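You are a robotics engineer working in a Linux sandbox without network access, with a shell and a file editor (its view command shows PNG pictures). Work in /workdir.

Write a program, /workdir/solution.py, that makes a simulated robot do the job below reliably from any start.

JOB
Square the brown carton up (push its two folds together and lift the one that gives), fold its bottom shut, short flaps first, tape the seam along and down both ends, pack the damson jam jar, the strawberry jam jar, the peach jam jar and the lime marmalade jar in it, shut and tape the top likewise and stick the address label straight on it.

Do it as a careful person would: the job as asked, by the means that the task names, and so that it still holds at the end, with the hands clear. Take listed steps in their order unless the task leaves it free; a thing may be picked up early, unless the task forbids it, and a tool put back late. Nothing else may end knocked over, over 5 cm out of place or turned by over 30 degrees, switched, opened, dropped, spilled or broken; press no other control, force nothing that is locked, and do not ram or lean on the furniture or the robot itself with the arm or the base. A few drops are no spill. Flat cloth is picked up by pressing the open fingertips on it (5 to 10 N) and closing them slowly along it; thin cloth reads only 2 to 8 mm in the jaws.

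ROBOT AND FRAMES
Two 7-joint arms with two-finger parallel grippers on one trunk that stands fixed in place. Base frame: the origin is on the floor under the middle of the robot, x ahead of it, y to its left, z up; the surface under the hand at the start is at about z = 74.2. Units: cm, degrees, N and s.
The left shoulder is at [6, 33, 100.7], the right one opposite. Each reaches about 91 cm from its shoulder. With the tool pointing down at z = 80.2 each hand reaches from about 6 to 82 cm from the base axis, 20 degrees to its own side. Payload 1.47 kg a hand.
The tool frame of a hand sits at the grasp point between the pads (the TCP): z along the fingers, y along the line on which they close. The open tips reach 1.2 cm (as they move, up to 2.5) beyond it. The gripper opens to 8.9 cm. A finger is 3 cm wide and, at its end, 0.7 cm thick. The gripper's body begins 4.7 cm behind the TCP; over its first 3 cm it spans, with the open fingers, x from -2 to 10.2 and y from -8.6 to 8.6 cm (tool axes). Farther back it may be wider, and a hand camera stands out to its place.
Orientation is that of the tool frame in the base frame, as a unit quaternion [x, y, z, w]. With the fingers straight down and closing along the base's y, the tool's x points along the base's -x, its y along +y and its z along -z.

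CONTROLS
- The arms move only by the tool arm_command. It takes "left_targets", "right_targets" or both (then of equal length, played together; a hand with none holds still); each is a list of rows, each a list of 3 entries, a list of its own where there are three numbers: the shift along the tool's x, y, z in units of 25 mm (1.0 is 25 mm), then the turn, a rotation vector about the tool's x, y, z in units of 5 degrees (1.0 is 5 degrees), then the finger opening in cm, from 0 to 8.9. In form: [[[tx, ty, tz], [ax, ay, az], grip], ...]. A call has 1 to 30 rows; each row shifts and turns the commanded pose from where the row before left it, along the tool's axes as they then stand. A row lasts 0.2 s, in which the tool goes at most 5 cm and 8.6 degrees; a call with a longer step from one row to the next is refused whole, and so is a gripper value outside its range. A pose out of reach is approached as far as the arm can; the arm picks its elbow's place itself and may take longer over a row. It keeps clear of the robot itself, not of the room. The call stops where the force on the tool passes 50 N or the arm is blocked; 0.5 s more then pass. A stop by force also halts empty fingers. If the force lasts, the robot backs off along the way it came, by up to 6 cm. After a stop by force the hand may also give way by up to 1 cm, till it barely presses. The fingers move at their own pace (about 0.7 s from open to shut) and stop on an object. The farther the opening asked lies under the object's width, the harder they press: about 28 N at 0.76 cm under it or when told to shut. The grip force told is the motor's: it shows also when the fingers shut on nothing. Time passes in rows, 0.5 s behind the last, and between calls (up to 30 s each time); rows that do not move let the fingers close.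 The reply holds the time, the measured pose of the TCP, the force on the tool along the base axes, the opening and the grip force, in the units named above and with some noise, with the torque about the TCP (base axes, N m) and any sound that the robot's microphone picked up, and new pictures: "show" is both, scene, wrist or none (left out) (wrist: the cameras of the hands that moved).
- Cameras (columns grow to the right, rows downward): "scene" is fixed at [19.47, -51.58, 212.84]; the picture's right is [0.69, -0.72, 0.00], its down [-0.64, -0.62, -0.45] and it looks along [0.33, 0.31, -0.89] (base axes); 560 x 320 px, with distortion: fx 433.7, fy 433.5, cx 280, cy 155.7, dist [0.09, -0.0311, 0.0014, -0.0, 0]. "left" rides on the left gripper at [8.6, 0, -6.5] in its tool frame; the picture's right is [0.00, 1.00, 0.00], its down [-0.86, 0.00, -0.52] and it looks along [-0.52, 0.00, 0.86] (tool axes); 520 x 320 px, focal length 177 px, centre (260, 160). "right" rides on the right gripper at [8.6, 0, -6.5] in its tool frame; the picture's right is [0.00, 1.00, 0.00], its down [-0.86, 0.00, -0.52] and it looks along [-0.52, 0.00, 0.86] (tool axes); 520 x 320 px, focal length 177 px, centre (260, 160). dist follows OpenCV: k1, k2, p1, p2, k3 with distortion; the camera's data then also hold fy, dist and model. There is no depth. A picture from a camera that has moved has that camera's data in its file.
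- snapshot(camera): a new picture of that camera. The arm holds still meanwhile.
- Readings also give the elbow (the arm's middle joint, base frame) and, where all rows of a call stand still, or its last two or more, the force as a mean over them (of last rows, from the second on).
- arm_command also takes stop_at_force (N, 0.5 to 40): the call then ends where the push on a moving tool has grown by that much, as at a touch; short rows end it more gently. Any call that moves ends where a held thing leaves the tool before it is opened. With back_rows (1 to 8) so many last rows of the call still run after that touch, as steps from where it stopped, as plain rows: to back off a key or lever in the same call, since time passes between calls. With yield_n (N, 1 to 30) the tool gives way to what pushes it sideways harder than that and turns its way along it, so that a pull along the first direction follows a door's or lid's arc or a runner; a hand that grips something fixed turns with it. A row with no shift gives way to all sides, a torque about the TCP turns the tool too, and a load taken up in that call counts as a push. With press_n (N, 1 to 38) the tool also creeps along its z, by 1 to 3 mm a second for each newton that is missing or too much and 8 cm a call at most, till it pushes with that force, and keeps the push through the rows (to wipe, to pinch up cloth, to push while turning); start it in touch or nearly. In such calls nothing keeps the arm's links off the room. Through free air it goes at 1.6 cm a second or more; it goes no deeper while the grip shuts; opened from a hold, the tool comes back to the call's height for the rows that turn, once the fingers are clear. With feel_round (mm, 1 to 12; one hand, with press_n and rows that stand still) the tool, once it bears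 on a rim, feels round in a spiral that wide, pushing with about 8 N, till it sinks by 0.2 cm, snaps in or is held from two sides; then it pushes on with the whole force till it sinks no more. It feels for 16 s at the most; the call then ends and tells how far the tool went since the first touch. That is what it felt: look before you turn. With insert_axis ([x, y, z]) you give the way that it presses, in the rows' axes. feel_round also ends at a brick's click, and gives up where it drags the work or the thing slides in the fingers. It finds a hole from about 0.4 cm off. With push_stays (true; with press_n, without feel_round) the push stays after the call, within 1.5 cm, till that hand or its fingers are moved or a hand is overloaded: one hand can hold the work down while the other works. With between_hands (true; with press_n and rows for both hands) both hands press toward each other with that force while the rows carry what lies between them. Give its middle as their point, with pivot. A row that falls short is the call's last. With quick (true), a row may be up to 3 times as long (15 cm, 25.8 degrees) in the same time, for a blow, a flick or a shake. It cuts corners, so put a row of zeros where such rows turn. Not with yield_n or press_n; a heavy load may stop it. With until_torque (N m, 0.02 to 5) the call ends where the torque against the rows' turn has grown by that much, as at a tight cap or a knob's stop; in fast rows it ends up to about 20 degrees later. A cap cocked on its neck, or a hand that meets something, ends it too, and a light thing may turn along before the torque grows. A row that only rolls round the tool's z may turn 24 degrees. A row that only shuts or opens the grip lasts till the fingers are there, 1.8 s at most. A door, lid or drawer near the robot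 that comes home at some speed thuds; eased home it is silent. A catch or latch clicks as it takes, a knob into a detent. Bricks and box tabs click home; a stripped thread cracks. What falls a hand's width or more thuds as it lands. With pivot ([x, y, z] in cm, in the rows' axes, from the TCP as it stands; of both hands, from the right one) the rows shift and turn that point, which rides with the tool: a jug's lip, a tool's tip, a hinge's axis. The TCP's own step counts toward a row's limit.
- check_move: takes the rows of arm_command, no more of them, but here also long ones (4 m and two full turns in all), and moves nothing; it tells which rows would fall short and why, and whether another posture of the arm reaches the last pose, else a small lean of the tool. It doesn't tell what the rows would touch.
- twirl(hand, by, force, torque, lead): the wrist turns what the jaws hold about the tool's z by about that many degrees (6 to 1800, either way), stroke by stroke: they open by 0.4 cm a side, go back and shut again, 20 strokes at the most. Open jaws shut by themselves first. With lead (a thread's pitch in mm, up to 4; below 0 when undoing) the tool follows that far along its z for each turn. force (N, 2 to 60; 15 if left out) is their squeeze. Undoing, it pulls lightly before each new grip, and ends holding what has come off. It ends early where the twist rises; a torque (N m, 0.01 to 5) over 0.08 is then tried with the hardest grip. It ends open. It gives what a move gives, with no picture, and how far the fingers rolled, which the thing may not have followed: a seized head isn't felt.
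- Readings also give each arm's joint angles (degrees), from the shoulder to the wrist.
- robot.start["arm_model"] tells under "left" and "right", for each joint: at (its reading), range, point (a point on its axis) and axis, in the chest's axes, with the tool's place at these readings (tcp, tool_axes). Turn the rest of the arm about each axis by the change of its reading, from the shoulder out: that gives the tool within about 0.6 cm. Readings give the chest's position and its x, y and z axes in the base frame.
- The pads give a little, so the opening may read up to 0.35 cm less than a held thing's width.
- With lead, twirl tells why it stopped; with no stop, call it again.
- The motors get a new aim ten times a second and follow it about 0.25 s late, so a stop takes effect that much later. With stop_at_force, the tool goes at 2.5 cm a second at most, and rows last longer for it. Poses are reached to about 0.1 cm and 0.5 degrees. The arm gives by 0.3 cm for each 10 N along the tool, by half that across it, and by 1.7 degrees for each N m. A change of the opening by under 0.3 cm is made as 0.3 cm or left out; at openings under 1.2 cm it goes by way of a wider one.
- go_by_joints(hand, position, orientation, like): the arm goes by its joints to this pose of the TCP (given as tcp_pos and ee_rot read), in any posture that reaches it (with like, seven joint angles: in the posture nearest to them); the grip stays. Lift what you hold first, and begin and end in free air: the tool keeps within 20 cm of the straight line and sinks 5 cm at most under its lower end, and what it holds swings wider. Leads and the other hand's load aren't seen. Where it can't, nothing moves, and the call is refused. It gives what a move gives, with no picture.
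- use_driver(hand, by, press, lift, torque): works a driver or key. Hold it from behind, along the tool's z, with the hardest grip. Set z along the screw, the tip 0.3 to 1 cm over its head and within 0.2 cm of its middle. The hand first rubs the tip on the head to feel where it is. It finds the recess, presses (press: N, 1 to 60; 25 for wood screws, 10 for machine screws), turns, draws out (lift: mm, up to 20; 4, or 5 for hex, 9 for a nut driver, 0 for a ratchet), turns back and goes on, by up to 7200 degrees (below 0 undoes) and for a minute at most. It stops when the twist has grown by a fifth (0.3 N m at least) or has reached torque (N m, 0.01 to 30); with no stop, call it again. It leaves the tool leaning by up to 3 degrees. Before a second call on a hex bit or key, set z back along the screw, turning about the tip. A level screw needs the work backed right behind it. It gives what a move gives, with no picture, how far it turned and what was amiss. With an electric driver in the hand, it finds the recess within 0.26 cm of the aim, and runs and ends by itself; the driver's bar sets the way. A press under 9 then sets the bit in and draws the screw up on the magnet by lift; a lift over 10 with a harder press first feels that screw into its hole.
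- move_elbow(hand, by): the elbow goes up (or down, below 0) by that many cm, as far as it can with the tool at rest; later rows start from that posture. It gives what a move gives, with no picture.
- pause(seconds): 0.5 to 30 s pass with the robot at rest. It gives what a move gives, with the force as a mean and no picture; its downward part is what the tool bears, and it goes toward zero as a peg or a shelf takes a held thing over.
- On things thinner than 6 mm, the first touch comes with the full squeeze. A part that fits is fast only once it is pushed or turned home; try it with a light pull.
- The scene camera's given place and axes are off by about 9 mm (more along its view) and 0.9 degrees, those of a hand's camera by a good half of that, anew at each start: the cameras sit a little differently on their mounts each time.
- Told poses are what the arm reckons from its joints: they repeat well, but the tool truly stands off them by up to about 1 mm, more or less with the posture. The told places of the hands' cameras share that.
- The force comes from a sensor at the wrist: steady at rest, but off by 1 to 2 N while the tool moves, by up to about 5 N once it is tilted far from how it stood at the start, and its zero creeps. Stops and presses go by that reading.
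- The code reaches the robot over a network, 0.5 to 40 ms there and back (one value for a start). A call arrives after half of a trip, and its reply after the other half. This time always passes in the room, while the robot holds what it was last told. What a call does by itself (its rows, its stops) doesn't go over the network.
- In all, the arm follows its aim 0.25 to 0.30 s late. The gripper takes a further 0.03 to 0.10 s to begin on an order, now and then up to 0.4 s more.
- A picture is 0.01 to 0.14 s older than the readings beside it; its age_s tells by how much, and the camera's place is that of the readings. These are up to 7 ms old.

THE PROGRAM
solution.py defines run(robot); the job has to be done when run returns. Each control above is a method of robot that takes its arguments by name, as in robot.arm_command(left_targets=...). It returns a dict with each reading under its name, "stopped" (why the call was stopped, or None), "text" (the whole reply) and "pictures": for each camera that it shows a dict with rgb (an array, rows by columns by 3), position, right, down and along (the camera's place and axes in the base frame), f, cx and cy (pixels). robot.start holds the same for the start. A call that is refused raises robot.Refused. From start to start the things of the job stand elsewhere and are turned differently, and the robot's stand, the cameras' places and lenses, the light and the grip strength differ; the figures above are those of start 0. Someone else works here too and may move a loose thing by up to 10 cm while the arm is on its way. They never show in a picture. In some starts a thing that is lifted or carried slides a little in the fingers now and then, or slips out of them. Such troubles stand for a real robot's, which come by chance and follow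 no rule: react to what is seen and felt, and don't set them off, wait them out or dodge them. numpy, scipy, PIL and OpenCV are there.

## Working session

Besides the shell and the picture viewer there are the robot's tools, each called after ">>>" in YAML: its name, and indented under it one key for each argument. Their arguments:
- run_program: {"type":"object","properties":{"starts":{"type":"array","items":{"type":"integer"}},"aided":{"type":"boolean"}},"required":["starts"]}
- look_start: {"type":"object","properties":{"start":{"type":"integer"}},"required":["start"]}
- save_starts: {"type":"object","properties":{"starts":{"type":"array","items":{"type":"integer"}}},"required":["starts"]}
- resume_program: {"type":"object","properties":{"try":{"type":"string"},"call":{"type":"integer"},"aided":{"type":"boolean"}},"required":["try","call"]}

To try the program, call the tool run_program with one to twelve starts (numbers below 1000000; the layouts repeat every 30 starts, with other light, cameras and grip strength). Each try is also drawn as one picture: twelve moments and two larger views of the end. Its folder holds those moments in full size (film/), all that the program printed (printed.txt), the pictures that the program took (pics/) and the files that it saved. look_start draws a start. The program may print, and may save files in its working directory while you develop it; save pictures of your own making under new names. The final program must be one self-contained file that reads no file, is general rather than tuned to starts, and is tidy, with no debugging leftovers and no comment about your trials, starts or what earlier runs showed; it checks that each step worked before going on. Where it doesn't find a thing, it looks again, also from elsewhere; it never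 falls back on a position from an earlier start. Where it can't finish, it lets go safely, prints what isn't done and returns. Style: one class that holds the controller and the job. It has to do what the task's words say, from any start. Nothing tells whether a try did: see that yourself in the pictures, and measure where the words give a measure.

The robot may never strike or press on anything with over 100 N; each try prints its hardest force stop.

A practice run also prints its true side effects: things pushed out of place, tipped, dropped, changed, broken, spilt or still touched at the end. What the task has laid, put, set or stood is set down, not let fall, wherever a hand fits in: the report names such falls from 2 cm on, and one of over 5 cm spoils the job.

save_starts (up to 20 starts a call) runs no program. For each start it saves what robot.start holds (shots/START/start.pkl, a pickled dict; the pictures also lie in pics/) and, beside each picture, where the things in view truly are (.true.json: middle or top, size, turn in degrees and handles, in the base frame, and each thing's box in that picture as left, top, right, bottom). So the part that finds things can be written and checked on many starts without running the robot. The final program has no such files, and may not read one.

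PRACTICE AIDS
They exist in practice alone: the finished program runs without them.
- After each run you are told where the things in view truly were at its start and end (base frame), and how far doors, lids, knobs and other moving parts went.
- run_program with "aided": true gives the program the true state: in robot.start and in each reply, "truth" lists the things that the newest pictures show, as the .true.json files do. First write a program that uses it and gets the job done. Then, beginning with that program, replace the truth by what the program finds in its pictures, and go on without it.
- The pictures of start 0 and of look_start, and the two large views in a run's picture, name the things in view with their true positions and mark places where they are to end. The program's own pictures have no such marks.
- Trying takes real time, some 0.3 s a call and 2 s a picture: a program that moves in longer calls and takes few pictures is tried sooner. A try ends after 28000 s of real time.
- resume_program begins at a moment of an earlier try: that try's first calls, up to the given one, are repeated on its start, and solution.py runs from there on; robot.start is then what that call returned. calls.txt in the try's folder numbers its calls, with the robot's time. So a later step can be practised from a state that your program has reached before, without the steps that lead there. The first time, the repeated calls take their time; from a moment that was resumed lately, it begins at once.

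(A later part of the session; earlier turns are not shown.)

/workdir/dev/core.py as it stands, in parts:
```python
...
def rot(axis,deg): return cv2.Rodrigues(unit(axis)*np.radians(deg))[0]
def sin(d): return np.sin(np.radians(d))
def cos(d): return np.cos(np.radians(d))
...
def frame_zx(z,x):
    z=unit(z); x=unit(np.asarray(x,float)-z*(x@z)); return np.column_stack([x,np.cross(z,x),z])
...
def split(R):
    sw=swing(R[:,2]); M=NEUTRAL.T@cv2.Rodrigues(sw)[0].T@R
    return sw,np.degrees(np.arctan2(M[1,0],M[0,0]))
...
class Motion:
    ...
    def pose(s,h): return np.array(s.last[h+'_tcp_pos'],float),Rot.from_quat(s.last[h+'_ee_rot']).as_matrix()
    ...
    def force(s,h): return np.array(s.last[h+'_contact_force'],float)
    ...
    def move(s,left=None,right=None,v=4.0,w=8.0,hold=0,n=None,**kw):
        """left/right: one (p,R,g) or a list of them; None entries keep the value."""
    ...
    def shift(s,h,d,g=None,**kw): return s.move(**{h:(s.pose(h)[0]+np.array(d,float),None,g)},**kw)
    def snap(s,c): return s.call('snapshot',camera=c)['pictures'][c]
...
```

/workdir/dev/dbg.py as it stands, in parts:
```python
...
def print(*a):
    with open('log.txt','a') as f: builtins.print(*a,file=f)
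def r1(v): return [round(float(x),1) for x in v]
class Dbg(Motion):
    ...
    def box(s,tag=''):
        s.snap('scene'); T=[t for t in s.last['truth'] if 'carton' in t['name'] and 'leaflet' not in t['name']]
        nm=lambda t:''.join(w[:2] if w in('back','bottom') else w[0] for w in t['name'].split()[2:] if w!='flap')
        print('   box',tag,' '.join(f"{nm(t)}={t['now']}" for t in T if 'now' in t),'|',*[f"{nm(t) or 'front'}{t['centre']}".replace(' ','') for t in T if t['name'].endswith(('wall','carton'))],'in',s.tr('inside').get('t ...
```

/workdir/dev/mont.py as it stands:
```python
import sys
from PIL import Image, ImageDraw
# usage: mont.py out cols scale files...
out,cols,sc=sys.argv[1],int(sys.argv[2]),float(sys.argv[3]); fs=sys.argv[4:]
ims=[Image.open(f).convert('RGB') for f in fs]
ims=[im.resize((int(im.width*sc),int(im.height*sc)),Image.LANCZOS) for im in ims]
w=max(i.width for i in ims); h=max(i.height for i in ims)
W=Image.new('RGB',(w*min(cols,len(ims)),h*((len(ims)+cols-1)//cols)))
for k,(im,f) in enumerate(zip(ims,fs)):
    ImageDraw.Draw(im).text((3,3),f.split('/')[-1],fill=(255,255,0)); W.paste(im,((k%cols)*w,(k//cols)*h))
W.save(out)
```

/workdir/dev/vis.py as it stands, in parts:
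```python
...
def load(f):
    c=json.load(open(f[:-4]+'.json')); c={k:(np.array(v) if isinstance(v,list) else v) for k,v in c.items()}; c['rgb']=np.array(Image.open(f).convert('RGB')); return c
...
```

```bash
cd /workdir; cat dev/core.py dev/dbg.py dev/b.sh dev/l.sh dev/m.sh
```

```text
import numpy as np, cv2
from scipy.spatial.transform import Rotation as Rot
X,Y,Z=np.eye(3)
HANDS=('left','right')
def unit(v):
    v=np.asarray(v,float); return v/np.linalg.norm(v)
def rot(axis,deg): return cv2.Rodrigues(unit(axis)*np.radians(deg))[0]
def sin(d): return np.sin(np.radians(d))
def cos(d): return np.cos(np.radians(d))
def frame_zy(z,y):
    z=unit(z); y=unit(np.asarray(y,float)-z*(y@z)); return np.column_stack([np.cross(y,z),y,z])
def frame_zx(z,x):
    z=unit(z); x=unit(np.asarray(x,float)-z*(x@z)); return np.column_stack([x,np.cross(z,x),z])
NEUTRAL=frame_zx(-Z,X)
CAM_P=np.array([8.6,0,-6.5]); CAM_R=np.array([[0,1,0],[-0.856,0,-0.517],[-0.517,0,0.856]]).T
def swing(z):
    c=np.cross(-Z,z); s=np.linalg.norm(c)
    return np.zeros(3) if s<1e-9 else c/s*np.arctan2(s,-z[2])
def split(R):
    sw=swing(R[:,2]); M=NEUTRAL.T@cv2.Rodrigues(sw)[0].T@R
    return sw,np.degrees(np.arctan2(M[1,0],M[0,0]))
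def join(sw,tw): return cv2.Rodrigues(sw)[0]@NEUTRAL@rot(Z,tw)
def angle(R,Q): return np.degrees(np.linalg.norm(cv2.Rodrigues(R.T@Q)[0]))
def reach(g): return 1.2+1.3*np.sqrt(max(0,1-(g/8.9)**2.2))
def tip_pose(tip,R,g=0.0): return np.array(tip,float)-reach(g)*R[:,2],R,g

class Motion:
    def __init__(s,robot):
        s.robot=robot; s.last=dict(robot.start)
        s.grip={h:0.0 if s.last[h+'_finger_force']>10 else min(8.9,s.last[h+'_gripper_width']) for h in HANDS}
    def pose(s,h): return np.array(s.last[h+'_tcp_pos'],float),Rot.from_quat(s.last[h+'_ee_rot']).as_matrix()
    def tip(s,h):
        p,R=s.pose(h); return p+reach(s.last[h+'_gripper_width'])*R[:,2]
    def force(s,h): return np.array(s.last[h+'_contact_force'],float)
    def call(s,name,**kw):
        r=getattr(s.robot,name)(**kw); s.last={**s.last,**r}; return r
    def twist_of(s,h,R):
        sw,tw=split(R)
        if h=='right' and tw>140: tw-=360
        if h=='left' and tw<-140: tw+=360
        return sw,tw
    def steps(s,h,a,b,n):
        (s0,t0),(s1,t1)=s.twist_of(h,a[1]),s.twist_of(h,b[1])
        return [(a[0]+(b[0]-a[0])*f,join(s0+(s1-s0)*f,t0+(t1-t0)*f),b[2]) for f in np.arange(1,n+1)/n]
    def count(s,h,a,b,v,w):
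        (s0,t0),(s1,t1)=s.twist_of(h,a[1]),s.twist_of(h,b[1])
        turn=np.degrees(np.linalg.norm(s1-s0))+abs(t1-t0)
        if turn<40: turn=angle(a[1],b[1])*1.05
        return max(1,int(np.ceil(max(np.linalg.norm(b[0]-a[0])/v,turn/w))))
    def move(s,left=None,right=None,v=4.0,w=8.0,hold=0,n=None,**kw):
        """left/right: one (p,R,g) or a list of them; None entries keep the value."""
        ways={h:(x if isinstance(x,list) else [x]) for h,x in(('left',left),('right',right)) if x is not None}
        m=max(len(x) for x in ways.values()); at={h:(*s.pose(h),s.grip[h]) for h in ways}; paths={h:[at[h]] for h in ways}
        for i in range(m):
            to={}
            for h,x in ways.items():
                t=x[min(i,len(x)-1)]; t=tuple(t)+(None,)*(3-len(t))
                to[h]=tuple(a if b is None else (np.array(b,float) if k<2 else b) for k,(a,b) in enumerate(zip(at[h],t)))
            k=max(n or 1,*(s.count(h,at[h],to[h],v,w) for h in ways))
            for h in ways: paths[h]+=s.steps(h,at[h],to[h],k)
            at=to
        rows={h:[[(R.T@(q-p)/2.5).tolist(),(np.degrees(cv2.Rodrigues(R.T@Q)[0].ravel())/5).tolist(),float(g)] for (p,R,_),(q,Q,g) in zip(x,x[1:]+x[-1:]*hold)] for h,x in paths.items()}
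        for i in range(0,len(next(iter(rows.values()))),30):
            r=s.call('arm_command',**{h+'_targets':x[i:i+30] for h,x in rows.items()},**kw)
            for h,x in rows.items(): s.grip[h]=x[i:i+30][-1][2]
            s.note(r,rows)
            if r['stopped'] or 'out of reach' in r['text']: break
        return r
    def note(s,r,paths): pass
    def shift(s,h,d,g=None,**kw): return s.move(**{h:(s.pose(h)[0]+np.array(d,float),None,g)},**kw)
    def snap(s,c): return s.call('snapshot',camera=c)['pictures'][c]
    def eye_pose(s,eye,at,down):
        al=unit(np.array(at,float)-eye); d=unit(np.asarray(down,float)-al*(down@al))
        u,_,vt=np.linalg.svd(np.column_stack([np.cross(d,al),d,al])@CAM_R.T); R=u@vt
        return np.array(eye,float)-R@CAM_P,R
import builtins, pickle
np.set_printoptions(precision=2,suppress=True,linewidth=200)
def print(*a):
    with open('log.txt','a') as f: builtins.print(*a,file=f)
def r1(v): return [round(float(x),1) for x in v]
class Dbg(Motion):
    ncall=0
    def call(s,name,**kw):
        s.ncall+=1; return super().call(name,**kw)
    def note(s,r,paths):
        if (r['stopped'] and 'as was asked' not in r['stopped']) or 'out of reach' in r['text']:
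            print('  !!',s.ncall,(r['stopped'] or '')[:150],[l[:200] for l in r['text'].split('\n') if 'out of reach' in l],[s.last[h+'_joint angles'] for h in paths])
    def tr(s,name):
        T=s.last.get('truth',[])
        if isinstance(T,dict): T=T['things']
        for t in T:
            if t['name']==name or t['name']=='brown carton '+name: return t
        return {}
    def st(s,tag,*names,J=False,T=False):
        L=s.last
        out=[f'{s.ncall} {tag}']
        for h in HANDS:
            out+=[h[0].upper(),r1(s.tip(h)),'F',L[h+'_contact_force'],'w%.1f'%L[h+'_gripper_width']]
            if T: out+=['T',L[h+'_torque']]
            if J: out+=[[int(x) for x in L[h+'_joint angles']]]
        for n in names:
            t=s.tr(n); out+=[n.replace(' wall','').replace(' flap',''),t.get('now'),t.get('centre')]
        print(*[str(o).replace(', ',',') for o in out])
    def flaps(s,which='bottom'):
        print('   flaps',{k:s.tr(f'{k} {which} flap').get('now') for k in('left','right','front','back')},'wall',s.tr('left wall').get('now'),s.tr('right wall').get('now'),'inside',s.tr('inside').get('top'),s.tr('inside').get('yaw'))
    def box(s,tag=''):
        s.snap('scene'); T=[t for t in s.last['truth'] if 'carton' in t['name'] and 'leaflet' not in t['name']]
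        nm=lambda t:''.join(w[:2] if w in('back','bottom') else w[0] for w in t['name'].split()[2:] if w!='flap')
        print('   box',tag,' '.join(f"{nm(t)}={t['now']}" for t in T if 'now' in t),'|',*[f"{nm(t) or 'front'}{t['centre']}".replace(' ','') for t in T if t['name'].endswith(('wall','carton'))],'in',s.tr('inside').get('top'),s.tr('inside').get('yaw'))
#!/bin/bash
cd /workdir; cat dev/core.py dev/dbg.py "$@" > solution.py; python3 -m py_compile solution.py
#!/bin/bash
cd /workdir; for R in $(ls -d runs/* | tail -${1:-1}); do echo $R; cut -c1-${2:-260} $R/log.txt; cat $R/printed.txt | tail -5; done
#!/bin/bash
# montage of the last run's pictures: m.sh cols scale glob...
cd /workdir; R=$(ls -d runs/* | tail -1); c=$1; s=$2; shift 2; F=""
for g in "$@"; do F="$F $(ls $R/pics/$g 2>/dev/null)"; done; rm -f v/a.png; python3 dev/mont.py v/a.png $c $s $F
```

```bash
cd /workdir; cat dev/flap.py dev/gun.py dev/e16.py dev/e19.py
```

```text
SIDE={'left':1,'right':-1}
def up(P,dz): return (P[0]+dz*Z,)+tuple(P[1:])
def lean(toward,tilt,x):
    return frame_zx(-sin(tilt)*unit(toward)-cos(tilt)*Z,x)
def boxpose(b):
    seen={}
    for cam in('scene','left','right'):
        b.snap(cam); seen.update({k:b.tr(k) for k in('left wall','right wall','back wall','brown carton','inside') if b.tr(k)})
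        for p,q,k in(('left wall','right wall',0),('brown carton','back wall',90)):
            if p in seen and q in seen:
                l,r=np.array(seen[p]['centre']),np.array(seen[q]['centre']); u=unit(r-l) if k==0 else rot(Z,seen[p]['yaw'])@X
                if u[0]<0: u=-u
                return (l+r)/2,u,np.cross(Z,u)
def push(hinge,out,R,phi,r=4.6):
    d=cos(phi)*Z-sin(phi)*out; n=cos(phi)*out+sin(phi)*Z
    flat=np.degrees(np.arctan2(-R[2,2],-R[:,2]@out)); r+=1.5*(1-cos(phi-flat))*np.sign(flat-phi)
    return tip_pose(hinge+min(r,5.6)*d+n*(0.38+1.5*abs(n@R[:,0])+0.7*abs(n@R[:,1])),R,0)
def shorts(b,over):
    c,u,v=boxpose(b); R={'left':lean(-u,35,u),'right':lean(u,0,u)}
    P=lambda h,phi:push(c-SIDE[h]*10*u+4.2*Z,-SIDE[h]*u,R[h],phi)
    def go(phis,**k): b.move(**{h:[P(h,p) for p in phis] for h in HANDS},**k)
    b.move(**{h:[up(P(h,-18),10),P(h,-18)] for h in HANDS}); b.st('ready',J=True)
    for phis in((0,15,30,45),(60,75,90),np.linspace(90,over,3)[1:]):
        go(phis,v=1.2); b.st('short %d'%phis[-1]); b.box()
    b.call('pause',seconds=15)
    go((over-15,over-30,over-45,over-60),v=1.5)
    b.move(left=(b.pose('left')[0]+10*Z-8*u+6*v,),right=(b.pose('right')[0]+8*Z,)); b.box('released')
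def longs(b):
    c,u,v=boxpose(b); RR=lean(u,0,-v)
    both=lambda h,g:tip_pose(c-2.4*v+(4.58+h)*Z,RR,g)
    def pinch(phi,g,back=0):
        d=cos(phi)*Z-sin(phi)*v; n=cos(phi)*v+sin(phi)*Z; R=frame_zx(sin(60)*u-cos(60)*d,d)
        return tip_pose(c+7*v+4.58*Z+0.19*n-7*u+4.9*d-back*R[:,2],R,0)[:2]+(g,)
    b.move(left=[up(pinch(0,3.5,7),5),pinch(0,3.5,7)],right=[both(10,8.9),both(4.5,8.9)])
    b.move(right=[both(3,8.9),both(1.5,8.2),both(-0.4,7.6)],v=1); b.st('both'); b.box()
    b.move(left=pinch(0,3.5),v=2); b.move(left=pinch(0,0),n=4); b.st('pinch',J=True); b.box()
    for phis in((10,20),(30,40),(48,56)):
        b.move(left=[pinch(p,0) for p in phis],w=5); b.st('left %d'%phis[-1],J=True,T=True); b.box()
    b.move(right=both(2,7.6),v=1); b.box()
    b.move(right=both(10,7.6)); RR=lean(-v,25,-v); Rp=lambda phi,s:push(c-7*v+s*u+4.58*Z,-v,RR,phi,4.9)
    b.move(right=[up(Rp(-20,-2),7),Rp(-20,-2)]); b.st('ready',J=True); b.box()
    for phis in((0,15,30),(45,60,75)):
        b.move(right=[Rp(p,-2) for p in phis],v=1.2); b.st('right %d'%phis[-1],T=True); b.box()
    b.move(right=[Rp(p,-2) for p in(60,45,25)]+[Rp(p,4.5) for p in(25,45,60,75,90,96)],v=1.5); b.st('right held'); b.box()
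    b.move(left=[pinch(p,0) for p in(48,40,30)],w=5); b.move(left=pinch(30,2.5),n=3); b.move(left=pinch(30,2.5,6),v=2); b.box('let go')
    R=lean(-u,50,Z)
    def P(phi):
        t=7-5.2*sin(phi)+0.38*cos(phi); h=4.58+5.2*cos(phi)+0.38*sin(phi)
        return tip_pose(c-6*u+h*Z+1.5*R[:,0],R,min(8.9,2*t))
    b.move(left=[up(P(20),4),P(20)]); b.st('over',J=True); b.box()
    for phis in((30,45,60),(75,90,93)):
        b.move(left=[P(p) for p in phis],v=0.8,hold=2); b.st('hold'); b.box()
    b.move(right=(b.pose('right')[0]+12*Z-10*v,)); b.st('free',J=True); b.box(); b.snap('left')
def gun_in_hand(b):
    b.snap('scene'); t=b.tr('red tape gun')
    if not t: b.snap('right'); t=b.tr('red tape gun')
    p,R=b.pose('right'); c=R.T@(np.array(t['centre'])-p); d=R.T@(np.array(t['centre'])-t['handles'][0])
    sag=np.degrees(np.arctan2(d[2],d[0])); S=rot(Y,-sag); print('   sag %.1f'%sag,'centre',c,'d',d,'roller',c+S@[14.1,5,0])
    return c+S@[14.1,5,0],S
def take_gun(b,c,yaw,u,v,at):
    G=rot(Z,yaw); grip=c-4.0*G[:,0]-1.74*G[:,1]; R0=G@NEUTRAL
    r=b.call('go_by_joints',hand='right',position=list(grip+22*Z),orientation=list(Rot.from_matrix(R0).as_quat()),like=[20,10,-35,105,15,70,-30]); b.st('over gun',J=True)
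    b.move(right=(None,None,6.5),n=3); b.move(right=(grip,R0,6.5),v=2); b.move(right=(None,None,0),n=5); b.st('grip',T=True); b.snap('right'); gun_in_hand(b)
    b.move(right=(grip+10*Z,),v=5); gun_in_hand(b); b.snap('right')
    b.move(right=(grip+26*Z,frame_zx(v,u)),v=5,w=8.4); gun_in_hand(b); b.snap('right'); b.st('level',J=True,T=True)
def run(robot):
    b=Dbg(robot); c,u,v=boxpose(b); print(c,u); top=c+4.96*Z
    b.shift('left',-0.25*Z,hold=3); b.st('press')
    take_gun(b,np.array([63.4,-48.3,76.9]),5,u,v,None)
    roller,S=gun_in_hand(b)
    def gun(s,h,psi,t=0):
        R=frame_zx(v,u*sin(psi)-Z*cos(psi))@S.T; return top+s*u+h*Z+t*v-R@roller,R,0
    b.move(right=[gun(13,6,45,-14),gun(13,4,5,-12)],w=6); roller,S=gun_in_hand(b); b.snap('right')
    b.move(right=[gun(13,3,5),gun(13,-4.5,3)],v=2); b.st('behind',J=True,T=True); b.snap('left'); gun_in_hand(b)
    b.move(right=gun(10.5,-4.5,3),stop_at_force=3); b.st('touch',T=True); b.box()
    p,R=b.pose('right'); s0=(p+R@roller-top)@u; print('s0',s0)
    for h in(-4.5,-3,-1.5,0):
        b.move(right=gun(s0-0.2,h,3),v=0.5,hold=2); b.st('wall %g'%h,T=True)
    b.snap('left')
    for a in(30,60,90):
        b.move(right=gun(s0-1.2+1.0*cos(a),1.0*sin(a),3+a/6),v=0.3,w=3,hold=2); b.st('edge %g'%a,T=True)
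    for s in(8,6,4):
        b.move(right=gun(s,0.95,18),v=0.6,hold=2); b.st('top %g'%s,T=True)
    b.snap('left'); b.box(); gun_in_hand(b)
def run(robot):
    b=Dbg(robot); u=rot(Z,-21)@X; v=np.cross(Z,u); top=np.array([56.5,-17.2,90.76]); roller=np.array([18.08,3.3,0.43]); S=rot(Y,-1.2)
    def gun(s,h,psi,t=0):
        R=frame_zx(v,u*sin(psi)-Z*cos(psi))@S.T; return top+s*u+h*Z+t*v-R@roller,R,0
    def T(tag):
        p,R=b.pose('right'); q=p+R@roller-top
        print(b.ncall,tag,r1([q@u,q@v,q[2]]),'F',r1([b.force('right')@u,b.force('right')@v,b.force('right')[2]]),b.last.get('sound'),[l for l in b.last['text'].split('\n') if 'ound' in l])
    b.shift('left',3*Z-3*u,v=1.5)
    b.move(left=[(b.pose('left')[0]+16*v+5*Z,),(*b.eye_pose(top-5*u+22*v+15*Z,top+3*u,-Z),0)]); b.st('eye',J=True); b.snap('left'); b.box()
    b.move(right=[gun(4,0.95,p) for p in(27,36,45)],w=5,hold=2); T('45'); b.snap('left')
    for s,h in((2,0.95),(0,0.95),(0,0.6),(-2,0.6),(-2,0.3),(-4,0.3),(-6,0.3),(-6,1.0)):
        b.move(right=gun(s,h,45),v=0.5,hold=2); T('roll')
    b.snap('left'); b.box()
    for h in(2,3.5,5):
        b.move(right=gun(-6,h,45),v=0.5,hold=2); T('lift')
    b.snap('left'); b.box(); print(b.last['text'][-900:])
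```

View /workdir/start0/pics/000_scene.png

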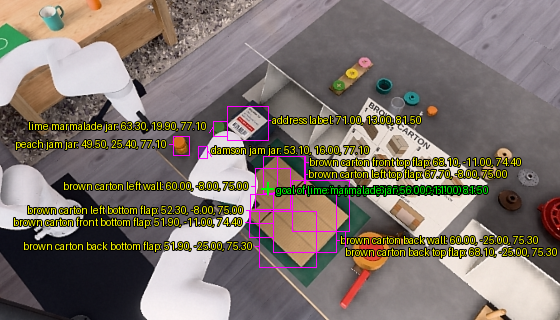

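```bash
cd /workdir; ls -t v | head -50; python3 -c "
import json
T=json.load(open('shots/0/pics/'+[f for f in __import__('os').listdir('shots/0/pics') if 'scene.true' in f][0]))
T=T['things'] if isinstance(T,dict) else T
for t in T: print(t)
" | cut -c1-330
```

```text
a.png
b.png
all_scene2.png
all_scene1.png
all_scene0.png
s0_left.png
s0_right.png
s0_scene.png
{'name': 'brown carton', 'centre': [60.0, -11.0, 74.4], 'size': [20.0, 9.1, 0.4], 'yaw': -90.0, 'tilt': 0, 'foot_top_z': [74.2, 74.5]}
{'name': 'damson jam jar', 'centre': [53.1, 16.0, 77.1], 'size': [5.0, 5.0, 6.2], 'yaw': -117.0, 'tilt': 0, 'foot_top_z': [74.0, 80.2], 'box': [198, 146, 207, 158]}
{'name': 'brown carton inside', 'top': [56.0, -11.0, 81.5], 'size': [18.8, 12.8], 'yaw': -90.0}
{'name': 'strawberry jam jar', 'centre': [47.0, 5.7, 77.2], 'size': [5.0, 5.0, 6.2], 'yaw': 133.0, 'tilt': 4, 'foot_top_z': [73.9, 80.5]}
{'name': 'peach jam jar', 'centre': [49.5, 25.4, 77.1], 'size': [5.0, 5.0, 6.2], 'yaw': 138.0, 'tilt': 0, 'foot_top_z': [74.0, 80.2], 'box': [173, 136, 189, 155]}
{'name': 'lime marmalade jar', 'centre': [63.3, 19.9, 77.1], 'size': [5.0, 5.0, 6.2], 'yaw': 174.0, 'tilt': 0, 'foot_top_z': [74.0, 80.2], 'box': [213, 121, 227, 136]}
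{'name': 'address label', 'centre': [71.0, 13.0, 81.5], 'size': [9.2, 11.4, 0.0], 'yaw': -90.0, 'tilt': 0, 'foot_top_z': [81.4, 81.6], 'box': [227, 106, 268, 140]}
{'name': 'brown carton left bottom flap', 'centre': [52.3, -8.0, 75.0], 'handles': [[49.5, -10.2, 75.1]], 'moves': 'turns', 'axis': [0.0, -1.0, 0.03], 'pivot': [55.8, -8.0, 75.0], 'now': 0.0, 'shut_open': [90.0, 0.0], 'box': [250, 194, 273, 223]}
{'name': 'brown carton front bottom flap', 'centre': [51.9, -11.0, 74.4], 'handles': [[49.1, -7.8, 74.4]], 'moves': 'turns', 'axis': [0.0, 1.0, 0.0], 'pivot': [55.4, -11.0, 74.4], 'now': 0.0, 'shut_open': [90.0, 0.0], 'box': [249, 211, 273, 237]}
{'name': 'brown carton back bottom flap', 'centre': [51.9, -25.0, 75.3], 'handles': [[49.1, -28.2, 75.3]], 'moves': 'turns', 'axis': [0.0, -1.0, 0.0], 'pivot': [55.4, -25.0, 75.3], 'now': 0.0, 'shut_open': [90.0, 0.0], 'box': [259, 211, 316, 267]}
{'name': 'brown carton left wall', 'centre': [60.0, -8.0, 75.0], 'moves': 'turns', 'axis': [-1.0, 0.0, 0.0], 'pivot': [60.0, -15.0, 75.1], 'now': 2.0, 'shut_open': [90.0, 0.0], 'box': [255, 168, 290, 209]}
{'name': 'brown carton back wall', 'centre': [60.0, -25.0, 75.3], 'moves': 'turns', 'axis': [-1.0, 0.0, 0.0], 'pivot': [60.0, -35.0, 75.1], 'now': 178.0, 'shut_open': [90.0, 0.0], 'box': [273, 192, 336, 252]}
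{'name': 'brown carton left top flap', 'centre': [67.7, -8.0, 75.0], 'handles': [[70.5, -8.0, 75.0]], 'moves': 'turns', 'axis': [0.0, 1.0, -0.03], 'pivot': [64.2, -8.0, 75.0], 'now': 0.0, 'shut_open': [90.0, 0.0], 'box': [263, 156, 304, 193]}
{'name': 'brown carton front top flap', 'centre': [68.1, -11.0, 74.4], 'handles': [[70.9, -11.0, 74.4]], 'moves': 'turns', 'axis': [0.0, -1.0, 0.0], 'pivot': [64.6, -11.0, 74.4], 'now': 0.0, 'shut_open': [90.0, 0.0], 'box': [277, 156, 305, 193]}
{'name': 'brown carton back top flap', 'centre': [68.1, -25.0, 75.3], 'handles': [[70.9, -25.0, 75.3]], 'moves': 'turns', 'axis': [0.0, 1.0, 0.0], 'pivot': [64.6, -25.0, 75.3], 'now': 0.0, 'shut_open': [90.0, 0.0], 'box': [292, 180, 349, 231]}
```

```bash
cd /workdir; ls runs/031_start0/pics | head -80; ls runs/014_start0/pics runs/013_start0/pics runs/012_start0/pics runs/011_start0/pics| head -120; cat runs/031_start0/log.txt | cut -c1-250
```

```text
131_left.json
131_left.png
132_scene.json
132_scene.png
139_right.json
139_right.png
140_scene.json
140_scene.png
142_scene.json
142_scene.png
143_right.json
143_right.png
145_scene.json
145_scene.png
146_right.json
146_right.png
147_scene.json
147_scene.png
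149_scene.json
149_scene.png
150_right.json
150_right.png
152_left.json
152_left.png
153_scene.json
153_scene.png
155_scene.json
155_scene.png
160_left.json
160_left.png
168_left.json
168_left.png
169_scene.json
169_scene.png
170_scene.json
170_scene.png
runs/011_start0/pics:
047_scene.json
047_scene.png
056_scene.json
056_scene.png

runs/013_start0/pics:
000_left.json
000_left.png
000_right.json
000_right.png
000_scene.json
000_scene.png
014_scene.json
014_scene.png
044_scene.json
044_scene.png

runs/014_start0/pics:
000_left.json
000_left.png
000_right.json
000_right.png
000_scene.json
000_scene.png
012_right.json
012_right.png
012_scene.json
012_scene.png
013_right.json
013_right.png
013_scene.json
013_scene.png
014_left.json
014_left.png
023_left.json
023_left.png
024_right.json
024_right.png
030_left.json
030_left.png
035_left.json
035_left.png
036_scene.json
036_scene.png
[ 56.5  -17.1   85.85] [ 0.93 -0.36  0.  ]
2 press L [51.8,-15.3,91.9] F [0.8,0.0,10.8] w3.6 R [55.6,-29.9,102.7] F [0.2,-0.2,0.5] w0.0
3 over gun L [51.8,-15.3,91.9] F [1.2,-0.2,10.4] w3.6 [-82,-29,123,117,-45,0,77] R [59.6,-50.4,96.4] F [-0.6,0.0,0.1] w0.0 [7,19,-30,90,10,72,-29]
6 grip L [51.8,-15.3,91.8] F [0.9,-0.1,10.5] w3.6 T [0.04,-0.08,-0.01] R [59.5,-50.3,74.5] F [-1.4,0.4,1.0] w2.2 T [0.16,0.02,0.06]
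   sag -0.1 centre [ 3.96 -1.78  0.06] d [ 9.39 -1.78 -0.02] roller [18.06  3.22  0.02]
   sag 0.3 centre [ 4.02 -1.8   0.11] d [ 9.39 -1.78  0.04] roller [18.12  3.2   0.17]
   sag 0.8 centre [ 3.99 -1.76  0.15] d [ 9.32 -1.7   0.13] roller [18.09  3.24  0.34]
14 level L [51.8,-15.4,91.8] F [0.8,-0.2,10.5] w3.6 T [0.02,-0.08,-0.04] [-82,-29,123,117,-45,0,77] R [60.4,-48.2,102.8] F [1.3,-0.3,-3.6] w2.2 T [0.01,0.27,0.2] [-37,38,-10,87,81,113,-38]
   sag 0.8 centre [ 3.99 -1.76  0.15] d [ 9.32 -1.7   0.13] roller [18.09  3.24  0.34]
   sag 1.5 centre [ 4.02 -1.73  0.17] d [ 9.38 -1.76  0.25] roller [18.12  3.27  0.54]
19 behind L [51.8,-15.4,91.8] F [1.0,-0.6,10.4] w3.6 T [0.03,-0.07,-0.01] [-82,-29,123,117,-45,0,77] R [71.5,-20.4,104.6] F [1.4,-0.3,-3.5] w2.2 T [-0.05,0.13,0.21] [-11,29,0,97,94,81,50]
   sag 1.3 centre [ 4.   -1.77  0.16] d [ 9.31 -1.75  0.21] roller [18.09  3.23  0.48]
22 touch L [51.8,-15.4,92.2] F [-0.6,1.0,5.6] w3.6 T [0.01,0.05,0.01] R [70.2,-19.9,104.7] F [1.5,-0.7,-4.0] w2.2 T [-0.03,0.03,0.19]
   box  lbo=89.6 fbo=86.9 lw=88.1 babo=86.9 baw=91.9 rbo=89.6 lt=0.0 ft=0.9 | front[53.7,-23.8,85.8] lw[47.0,-13.5,85.8] baw[59.3,-10.6,85.8] in [56.3, -17.1, 89.8] -21.0
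s0 11.611282107141278
24 wall -4.5 L [51.8,-15.4,92.2] F [-1.0,1.2,5.8] w3.6 T [0.04,0.05,0.02] R [70.3,-19.9,104.5] F [4.7,-1.4,-3.2] w2.2 T [-0.31,-0.46,0.16]
25 wall -3 L [51.8,-15.4,92.2] F [-1.1,1.6,5.8] w3.6 T [0.02,0.06,-0.02] R [70.2,-19.9,106.0] F [4.7,-1.8,-3.7] w2.2 T [-0.37,-0.56,0.11]
26 wall -1.5 L [51.8,-15.4,92.2] F [-1.4,1.8,5.9] w3.6 T [0.02,0.05,-0.02] R [70.2,-19.8,107.6] F [5.3,-2.0,-4.0] w2.2 T [-0.31,-0.58,0.21]
27 wall 0 L [51.8,-15.4,92.2] F [-1.0,1.5,5.8] w3.6 T [0.02,0.06,-0.02] R [70.1,-19.7,109.2] F [3.0,-1.0,-1.5] w2.2 T [-0.18,-0.15,0.19]
29 edge 30 L [51.8,-15.4,92.2] F [-1.0,1.3,5.7] w3.6 T [0.02,0.04,-0.01] R [68.6,-19.2,109.6] F [1.7,-0.3,-3.2] w2.2 T [-0.11,0.1,0.21]
30 edge 60 L [51.8,-15.4,92.2] F [-0.9,1.2,5.9] w3.6 T [0.02,0.04,-0.02] R [66.7,-18.5,110.1] F [1.3,-0.2,-3.7] w2.2 T [-0.03,0.16,0.21]
31 edge 90 L [51.8,-15.4,92.1] F [-0.1,0.6,4.2] w3.6 T [-0.05,0.08,-0.04] R [64.7,-17.8,110.1] F [3.2,-0.9,-1.3] w2.2 T [-0.04,-0.19,0.25]
32 top 8 L [51.8,-15.4,92.0] F [0.7,-0.3,2.8] w3.6 T [0.0,0.04,-0.03] R [62.5,-16.9,110.1] F [2.0,-0.9,3.4] w2.2 T [-0.16,-0.14,0.19]
33 top 6 L [51.8,-15.4,92.0] F [0.5,-0.5,2.9] w3.6 T [0.01,0.02,-0.02] R [60.6,-16.1,110.1] F [2.3,-0.6,4.1] w2.2 T [-0.1,-0.19,0.22]
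34 top 4 L [51.8,-15.4,92.0] F [0.7,-0.6,3.1] w3.6 T [0.02,0.04,-0.03] R [58.9,-15.5,110.1] F [2.4,-1.1,6.9] w2.2 T [-0.21,-0.3,0.21]
   box  lbo=89.6 fbo=89.3 lw=88.0 babo=89.3 baw=92.0 lt=0.0 ft=0.9 | front[53.7,-23.8,85.8] lw[47.0,-13.5,85.8] baw[59.3,-10.6,85.8] in [56.3, -17.1, 89.8] -21.0
   sag 1.2 centre [ 3.98 -1.7   0.15] d [ 9.34 -1.72  0.19] roller [18.08  3.3   0.43]ls: cannot access 'runs/012_start0/pics': No such file or directory
```

```bash
cd /workdir; python3 dev/mont.py v/a.png 2 1.6 runs/031_start0/pics/139_right.png runs/031_start0/pics/150_right.png runs/031_start0/pics/152_left.png runs/031_start0/pics/160_left.png runs/031_start0/pics/168_left.png runs/031_start0/pics/169_scene.png
```

```text
(no output)
```

View /workdir/v/a.png

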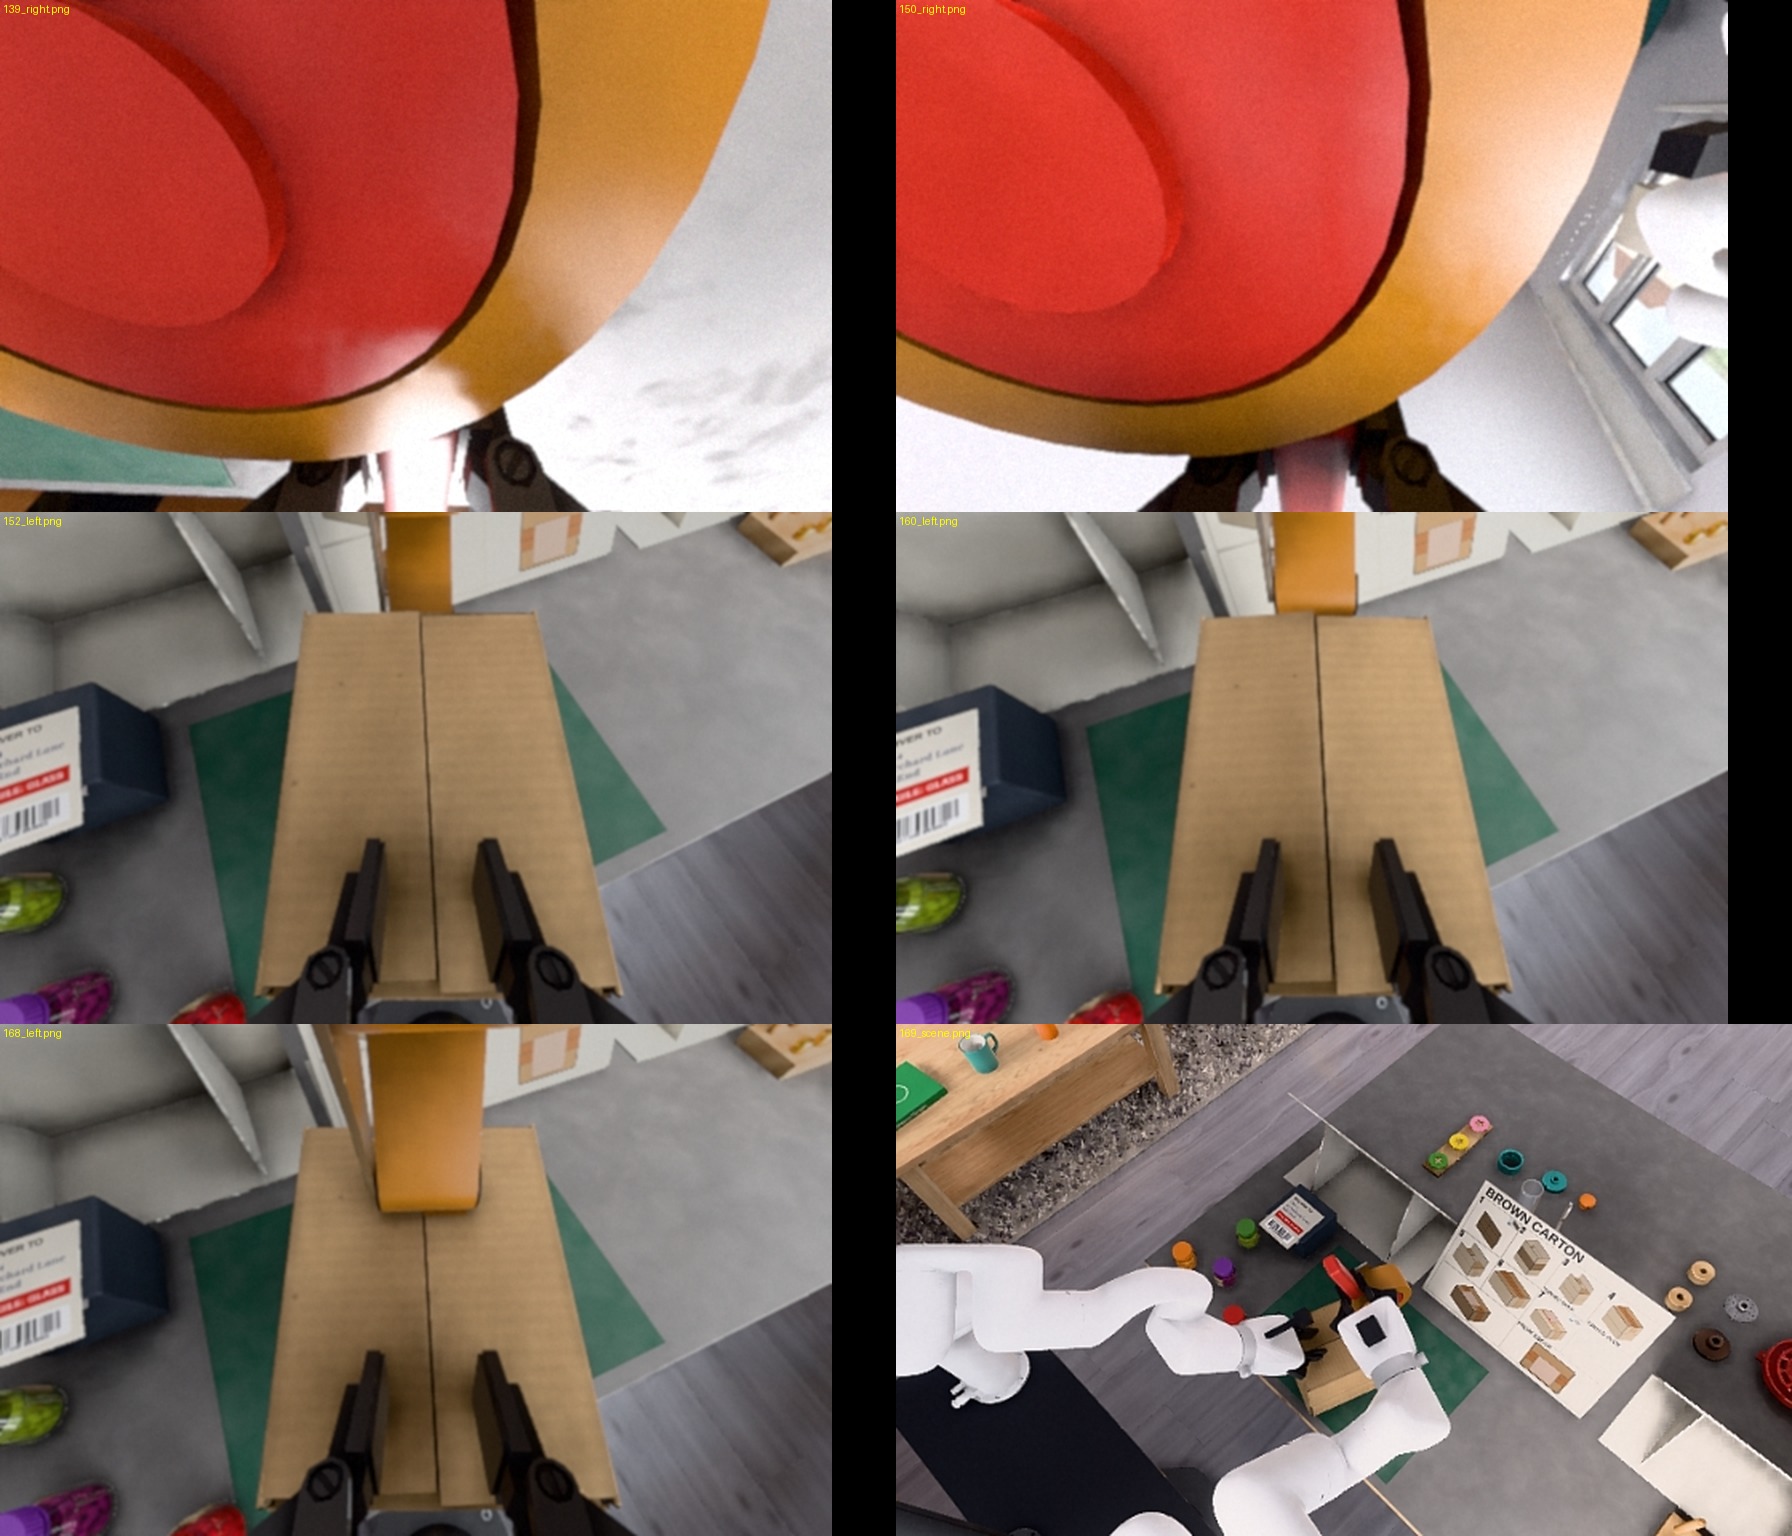

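```bash
cd /workdir; cat > dev/e20.py <<'E'
def run(robot):
    b=Dbg(robot); u=rot(Z,-21)@X; v=np.cross(Z,u); top=np.array([56.5,-17.2,90.76]); roller=np.array([18.08,3.3,0.43]); S=rot(Y,-1.2)
    def gun(s,h,psi,t=0):
        R=frame_zx(v,u*sin(psi)-Z*cos(psi))@S.T; return top+s*u+h*Z+t*v-R@roller,R,0
    def T(tag):
        p,R=b.pose('right'); q=p+R@roller-top
        print(b.ncall,tag,r1([q@u,q@v,q[2]]),'F',r1([b.force('right')@u,b.force('right')@v,b.force('right')[2]]),'L',b.force('left'),b.last.get('sound'),[l for l in b.last['text'].split('\n') if 'ound' in l])
    b.shift('left',-0.3*Z,hold=3); T('start')
    for h in(1.5,2.5,4):
        b.move(right=gun(4,h,18),v=0.5,hold=3); T('lift')
    b.snap('left'); b.box()
    b.move(right=gun(6,7,18),v=0.5,hold=3); T('lift')
    b.snap('left'); b.box(); print(b.last['text'][-1500:]); print([t['name'] for t in b.last['truth']])
E
dev/b.sh dev/flap.py dev/gun.py dev/e20.py
```

```text
(no output)
```

>>> resume_program:
  try: "031_start0"
  call: 136
  aided: true

```text
start 0: the program ran to its end; ended at 198 s after 9 calls; force stops 0; side effects: jam carton back bottom is still touched; jam carton front bottom is still touched; jp gun is still touched; picture: runs/035_start0/film.png
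truly, at the start (base frame, cm): brown carton middle [60.0, -11.0, 74.4], turned -90.0 degrees; damson jam jar middle [53.1, 16.0, 77.1], turned -117.0 degrees; brown carton inside top [56.0, -11.0, 81.5], turned -90.0 degrees; strawberry jam jar middle [47.0, 5.7, 77.2], turned 133.0 degrees; peach jam jar middle [49.5, 25.4, 77.1], turned 138.0 degrees; lime marmalade jar middle [63.3, 19.9, 77.1], turned 174.0 degrees; address label middle [71.0, 13.0, 81.5], turned -90.0 degrees; brown carton left bottom flap middle [52.3, -8.0, 75.0], turned to 0.0 degrees (shut 90.0, open 0.0); brown carton front bottom flap middle [51.9, -11.0, 74.4], turned to 0.0 degrees (shut 90.0, open 0.0); brown carton back bottom flap middle [51.9, -25.0, 75.3], turned to 0.0 degrees (shut 90.0, open 0.0); brown carton left wall middle [60.0, -8.0, 75.0], turned to 2.0 degrees (shut 90.0, open 0.0); brown carton back wall middle [60.0, -25.0, 75.3], turned to 178.0 degrees (shut 90.0, open 0.0); brown carton left top flap middle [67.7, -8.0, 75.0], turned to 0.0 degrees (shut 90.0, open 0.0); brown carton front top flap middle [68.1, -11.0, 74.4], turned to 0.0 degrees (shut 90.0, open 0.0); brown carton back top flap middle [68.1, -25.0, 75.3], turned to 0.0 degrees (shut 90.0, open 0.0)
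truly, at the end (base frame, cm): brown carton middle [51.1, -22.9, 85.8], turned -17.0 degrees; damson jam jar middle [53.1, 16.0, 77.1], turned -117.0 degrees; brown carton inside top [53.2, -16.0, 89.8], turned -17.0 degrees; strawberry jam jar middle [47.0, 5.6, 77.2], turned 131.0 degrees; peach jam jar middle [49.5, 25.4, 77.1], turned 138.0 degrees; lime marmalade jar middle [63.3, 19.9, 77.1], turned 174.0 degrees; address label middle [71.0, 13.0, 81.5], turned -90.0 degrees; brown carton left bottom flap middle [47.1, -14.2, 90.0], turned to 89.6 degrees (shut 90.0, open 0.0); brown carton back bottom flap middle [54.8, -12.7, 90.4], turned to 89.6 degrees (shut 90.0, open 0.0); brown carton front bottom flap middle [52.1, -19.5, 90.4], turned to 89.4 degrees (shut 90.0, open 0.0); brown carton left wall middle [43.7, -13.1, 85.8], turned to 87.9 degrees (shut 90.0, open 0.0); brown carton right bottom flap middle [59.8, -18.0, 90.0], turned to 89.7 degrees (shut 90.0, open 0.0); brown carton back wall middle [55.8, -9.3, 85.8], turned to 92.1 degrees (shut 90.0, open 0.0); red tape gun middle [63.8, -20.3, 106.9], turned -21.0 degrees; brown carton right wall middle [63.2, -19.1, 85.8], turned to 87.9 degrees (shut 90.0, open 0.0); brown carton left top flap middle [43.7, -13.1, 78.1], turned to 0.0 degrees (shut 90.0, open 0.0)
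truly, parts that move: brown carton left bottom flap turns from 90 (shut) to 0 (open) degrees: 0 at the start, 0 to 89.7 on the way, 89.6 at the end; brown carton front bottom flap turns from 90 (shut) to 0 (open) degrees: 0 at the start, 0 to 89.4 on the way, 89.4 at the end; brown carton back bottom flap turns from 90 (shut) to 0 (open) degrees: 0 at the start, 0 to 89.6 on the way, 89.6 at the end; brown carton left wall turns from 90 (shut) to 0 (open) degrees: 2 at the start, 2 to 90.7 on the way, 87.9 at the end; brown carton back wall turns from 90 (shut) to 0 (open) degrees: 178 at the start, 89.3 to 178 on the way, 92.1 at the end; brown carton left top flap turns from 90 (shut) to 0 (open) degrees: 0 at the start, 0 to 0 on the way, 0 at the end; brown carton front top flap turns from 90 (shut) to 0 (open) degrees: 0 at the start, 0 to 1.2 on the way, 1.1 at the end; brown carton back top flap turns from 90 (shut) to 0 (open) degrees: 0 at the start, 0 to 0 on the way, 0 at the end
```

```bash
cd /workdir; dev/l.sh 1 900; dev/m.sh 2 1.6 '*_left.png'
```

```text
runs/035_start0
1 start [4.3, -0.1, 1.1] F [8.2, 1.1, -2.2] L [-2.8  1.2  7.8] None []
2 lift [4.1, -0.0, 1.3] F [7.6, 0.1, -3.7] L [-3.   1.4  7.4] None []
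3 lift [3.6, 0.1, 2.4] F [6.3, 0.4, -4.4] L [-2.8  0.8  7. ] None []
4 lift [4.0, 0.0, 4.0] F [5.1, 0.0, -4.0] L [-2.6  0.9  7. ] None []
   box  lbo=89.7 babo=89.6 fbo=89.4 lw=87.9 rbo=89.7 baw=92.1 rw=87.9 lt=0.0 | front[51.1,-22.9,85.8] lw[43.7,-13.1,85.8] baw[55.8,-9.3,85.8] rw[63.2,-19.1,85.8] in [53.2, -16.0, 89.8] -17.0
7 lift [5.4, -0.0, 6.8] F [1.5, 0.4, -3.4] L [-2.2  0.5  6.7] None []
   box  lbo=89.6 babo=89.6 fbo=89.4 lw=87.9 rbo=89.7 baw=92.1 rw=87.9 lt=0.0 | front[51.1,-22.9,85.8] lw[43.7,-13.1,85.8] baw[55.8,-9.3,85.8] rw[63.2,-19.1,85.8] in [53.2, -16.0, 89.8] -17.0
taken
['brown carton', 'damson jam jar', 'brown carton inside', 'strawberry jam jar', 'peach jam jar', 'lime marmalade jar', 'address label', 'brown carton left bottom flap', 'brown carton back bottom flap', 'brown carton front bottom flap', 'brown carton left wall', 'brown carton right bottom flap', 'brown carton back wall', 'red tape gun', 'brown carton right wall', 'brown carton left top flap']
```

View /workdir/v/a.png

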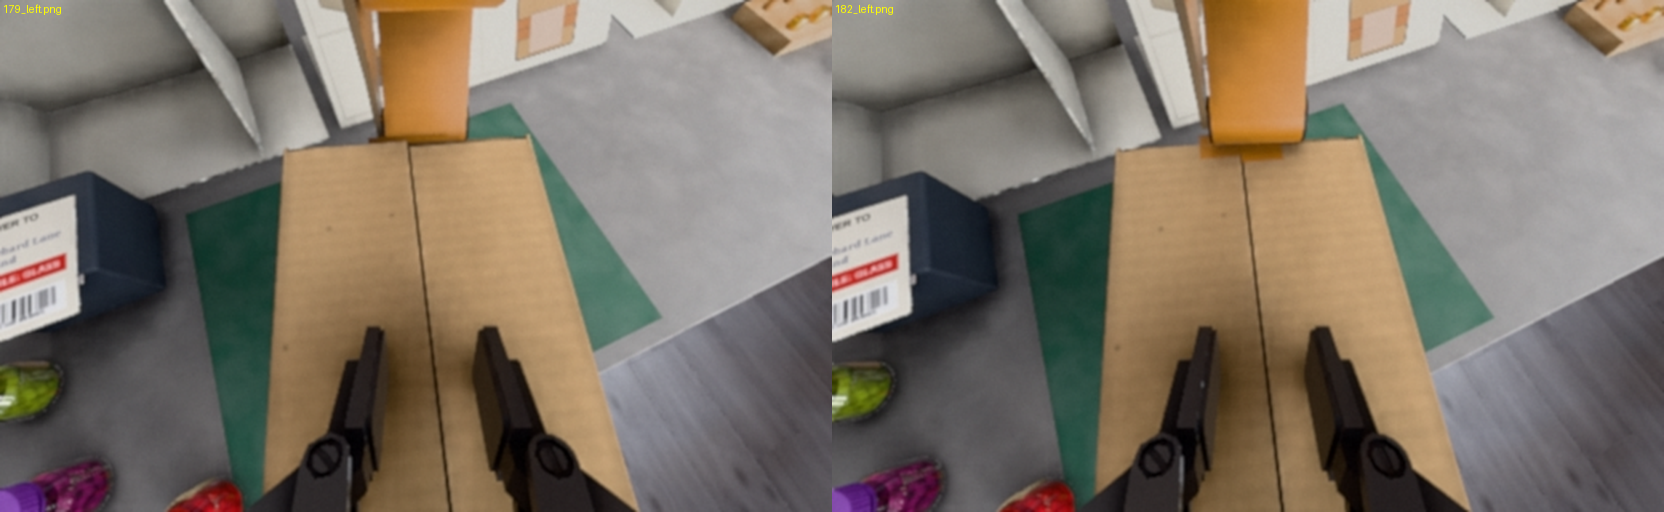

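```bash
cd /workdir; ls runs/035_start0 runs/035_start0/film; sed -n '112,146p' runs/031_start0/calls.txt | cut -c1-200; echo; sed -n '112,146p' runs/035_start0/calls.txt | cut -c1-200
```

```text
runs/035_start0:
calls.txt
film
film.png
log.txt
pics
printed.txt
solution.py

runs/035_start0/film:
00_191s.png
01_191s.png
02_191s.png
03_191s.png
04_191s.png
05_196s.png
06_196s.png
07_198s.png
08_198s.png
09_198s.png
10_198s.png
11_198s.png
112 165.2 s snapshot
113 165.2 s snapshot
114 165.2 s snapshot
115 169.1 s arm_command
116 169.1 s snapshot
117 169.1 s snapshot
118 172.5 s arm_command
119 172.5 s snapshot
120 172.5 s snapshot
121 174.1 s arm_command
122 174.1 s snapshot
123 175.1 s arm_command
124 176.6 s arm_command
125 178.2 s arm_command
126 179.5 s arm_command
127 179.5 s snapshot
128 181.5 s arm_command
129 183.7 s arm_command
130 185.8 s arm_command
131 187.4 s arm_command
132 188.9 s arm_command
133 190.5 s arm_command
134 190.5 s snapshot
135 190.5 s snapshot
136 190.5 s snapshot

112 165.2 s snapshot
113 165.2 s snapshot
114 165.2 s snapshot
115 169.1 s arm_command
116 169.1 s snapshot
117 169.1 s snapshot
118 172.5 s arm_command
119 172.5 s snapshot
120 172.5 s snapshot
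121 174.1 s arm_command
122 174.1 s snapshot
123 175.1 s arm_command
124 176.6 s arm_command
125 178.2 s arm_command
126 179.5 s arm_command
127 179.5 s snapshot
128 181.5 s arm_command
129 183.7 s arm_command
130 185.8 s arm_command
131 187.4 s arm_command
132 188.9 s arm_command
133 190.5 s arm_command
134 190.5 s snapshot
135 190.5 s snapshot
136 190.7 s snapshot
137 191.7 s arm_command
138 192.8 s arm_command
139 194.2 s arm_command
140 195.7 s arm_command
141 195.7 s snapshot
142 195.7 s snapshot
143 198.3 s arm_command
144 198.3 s snapshot
145 198.3 s snapshot
```

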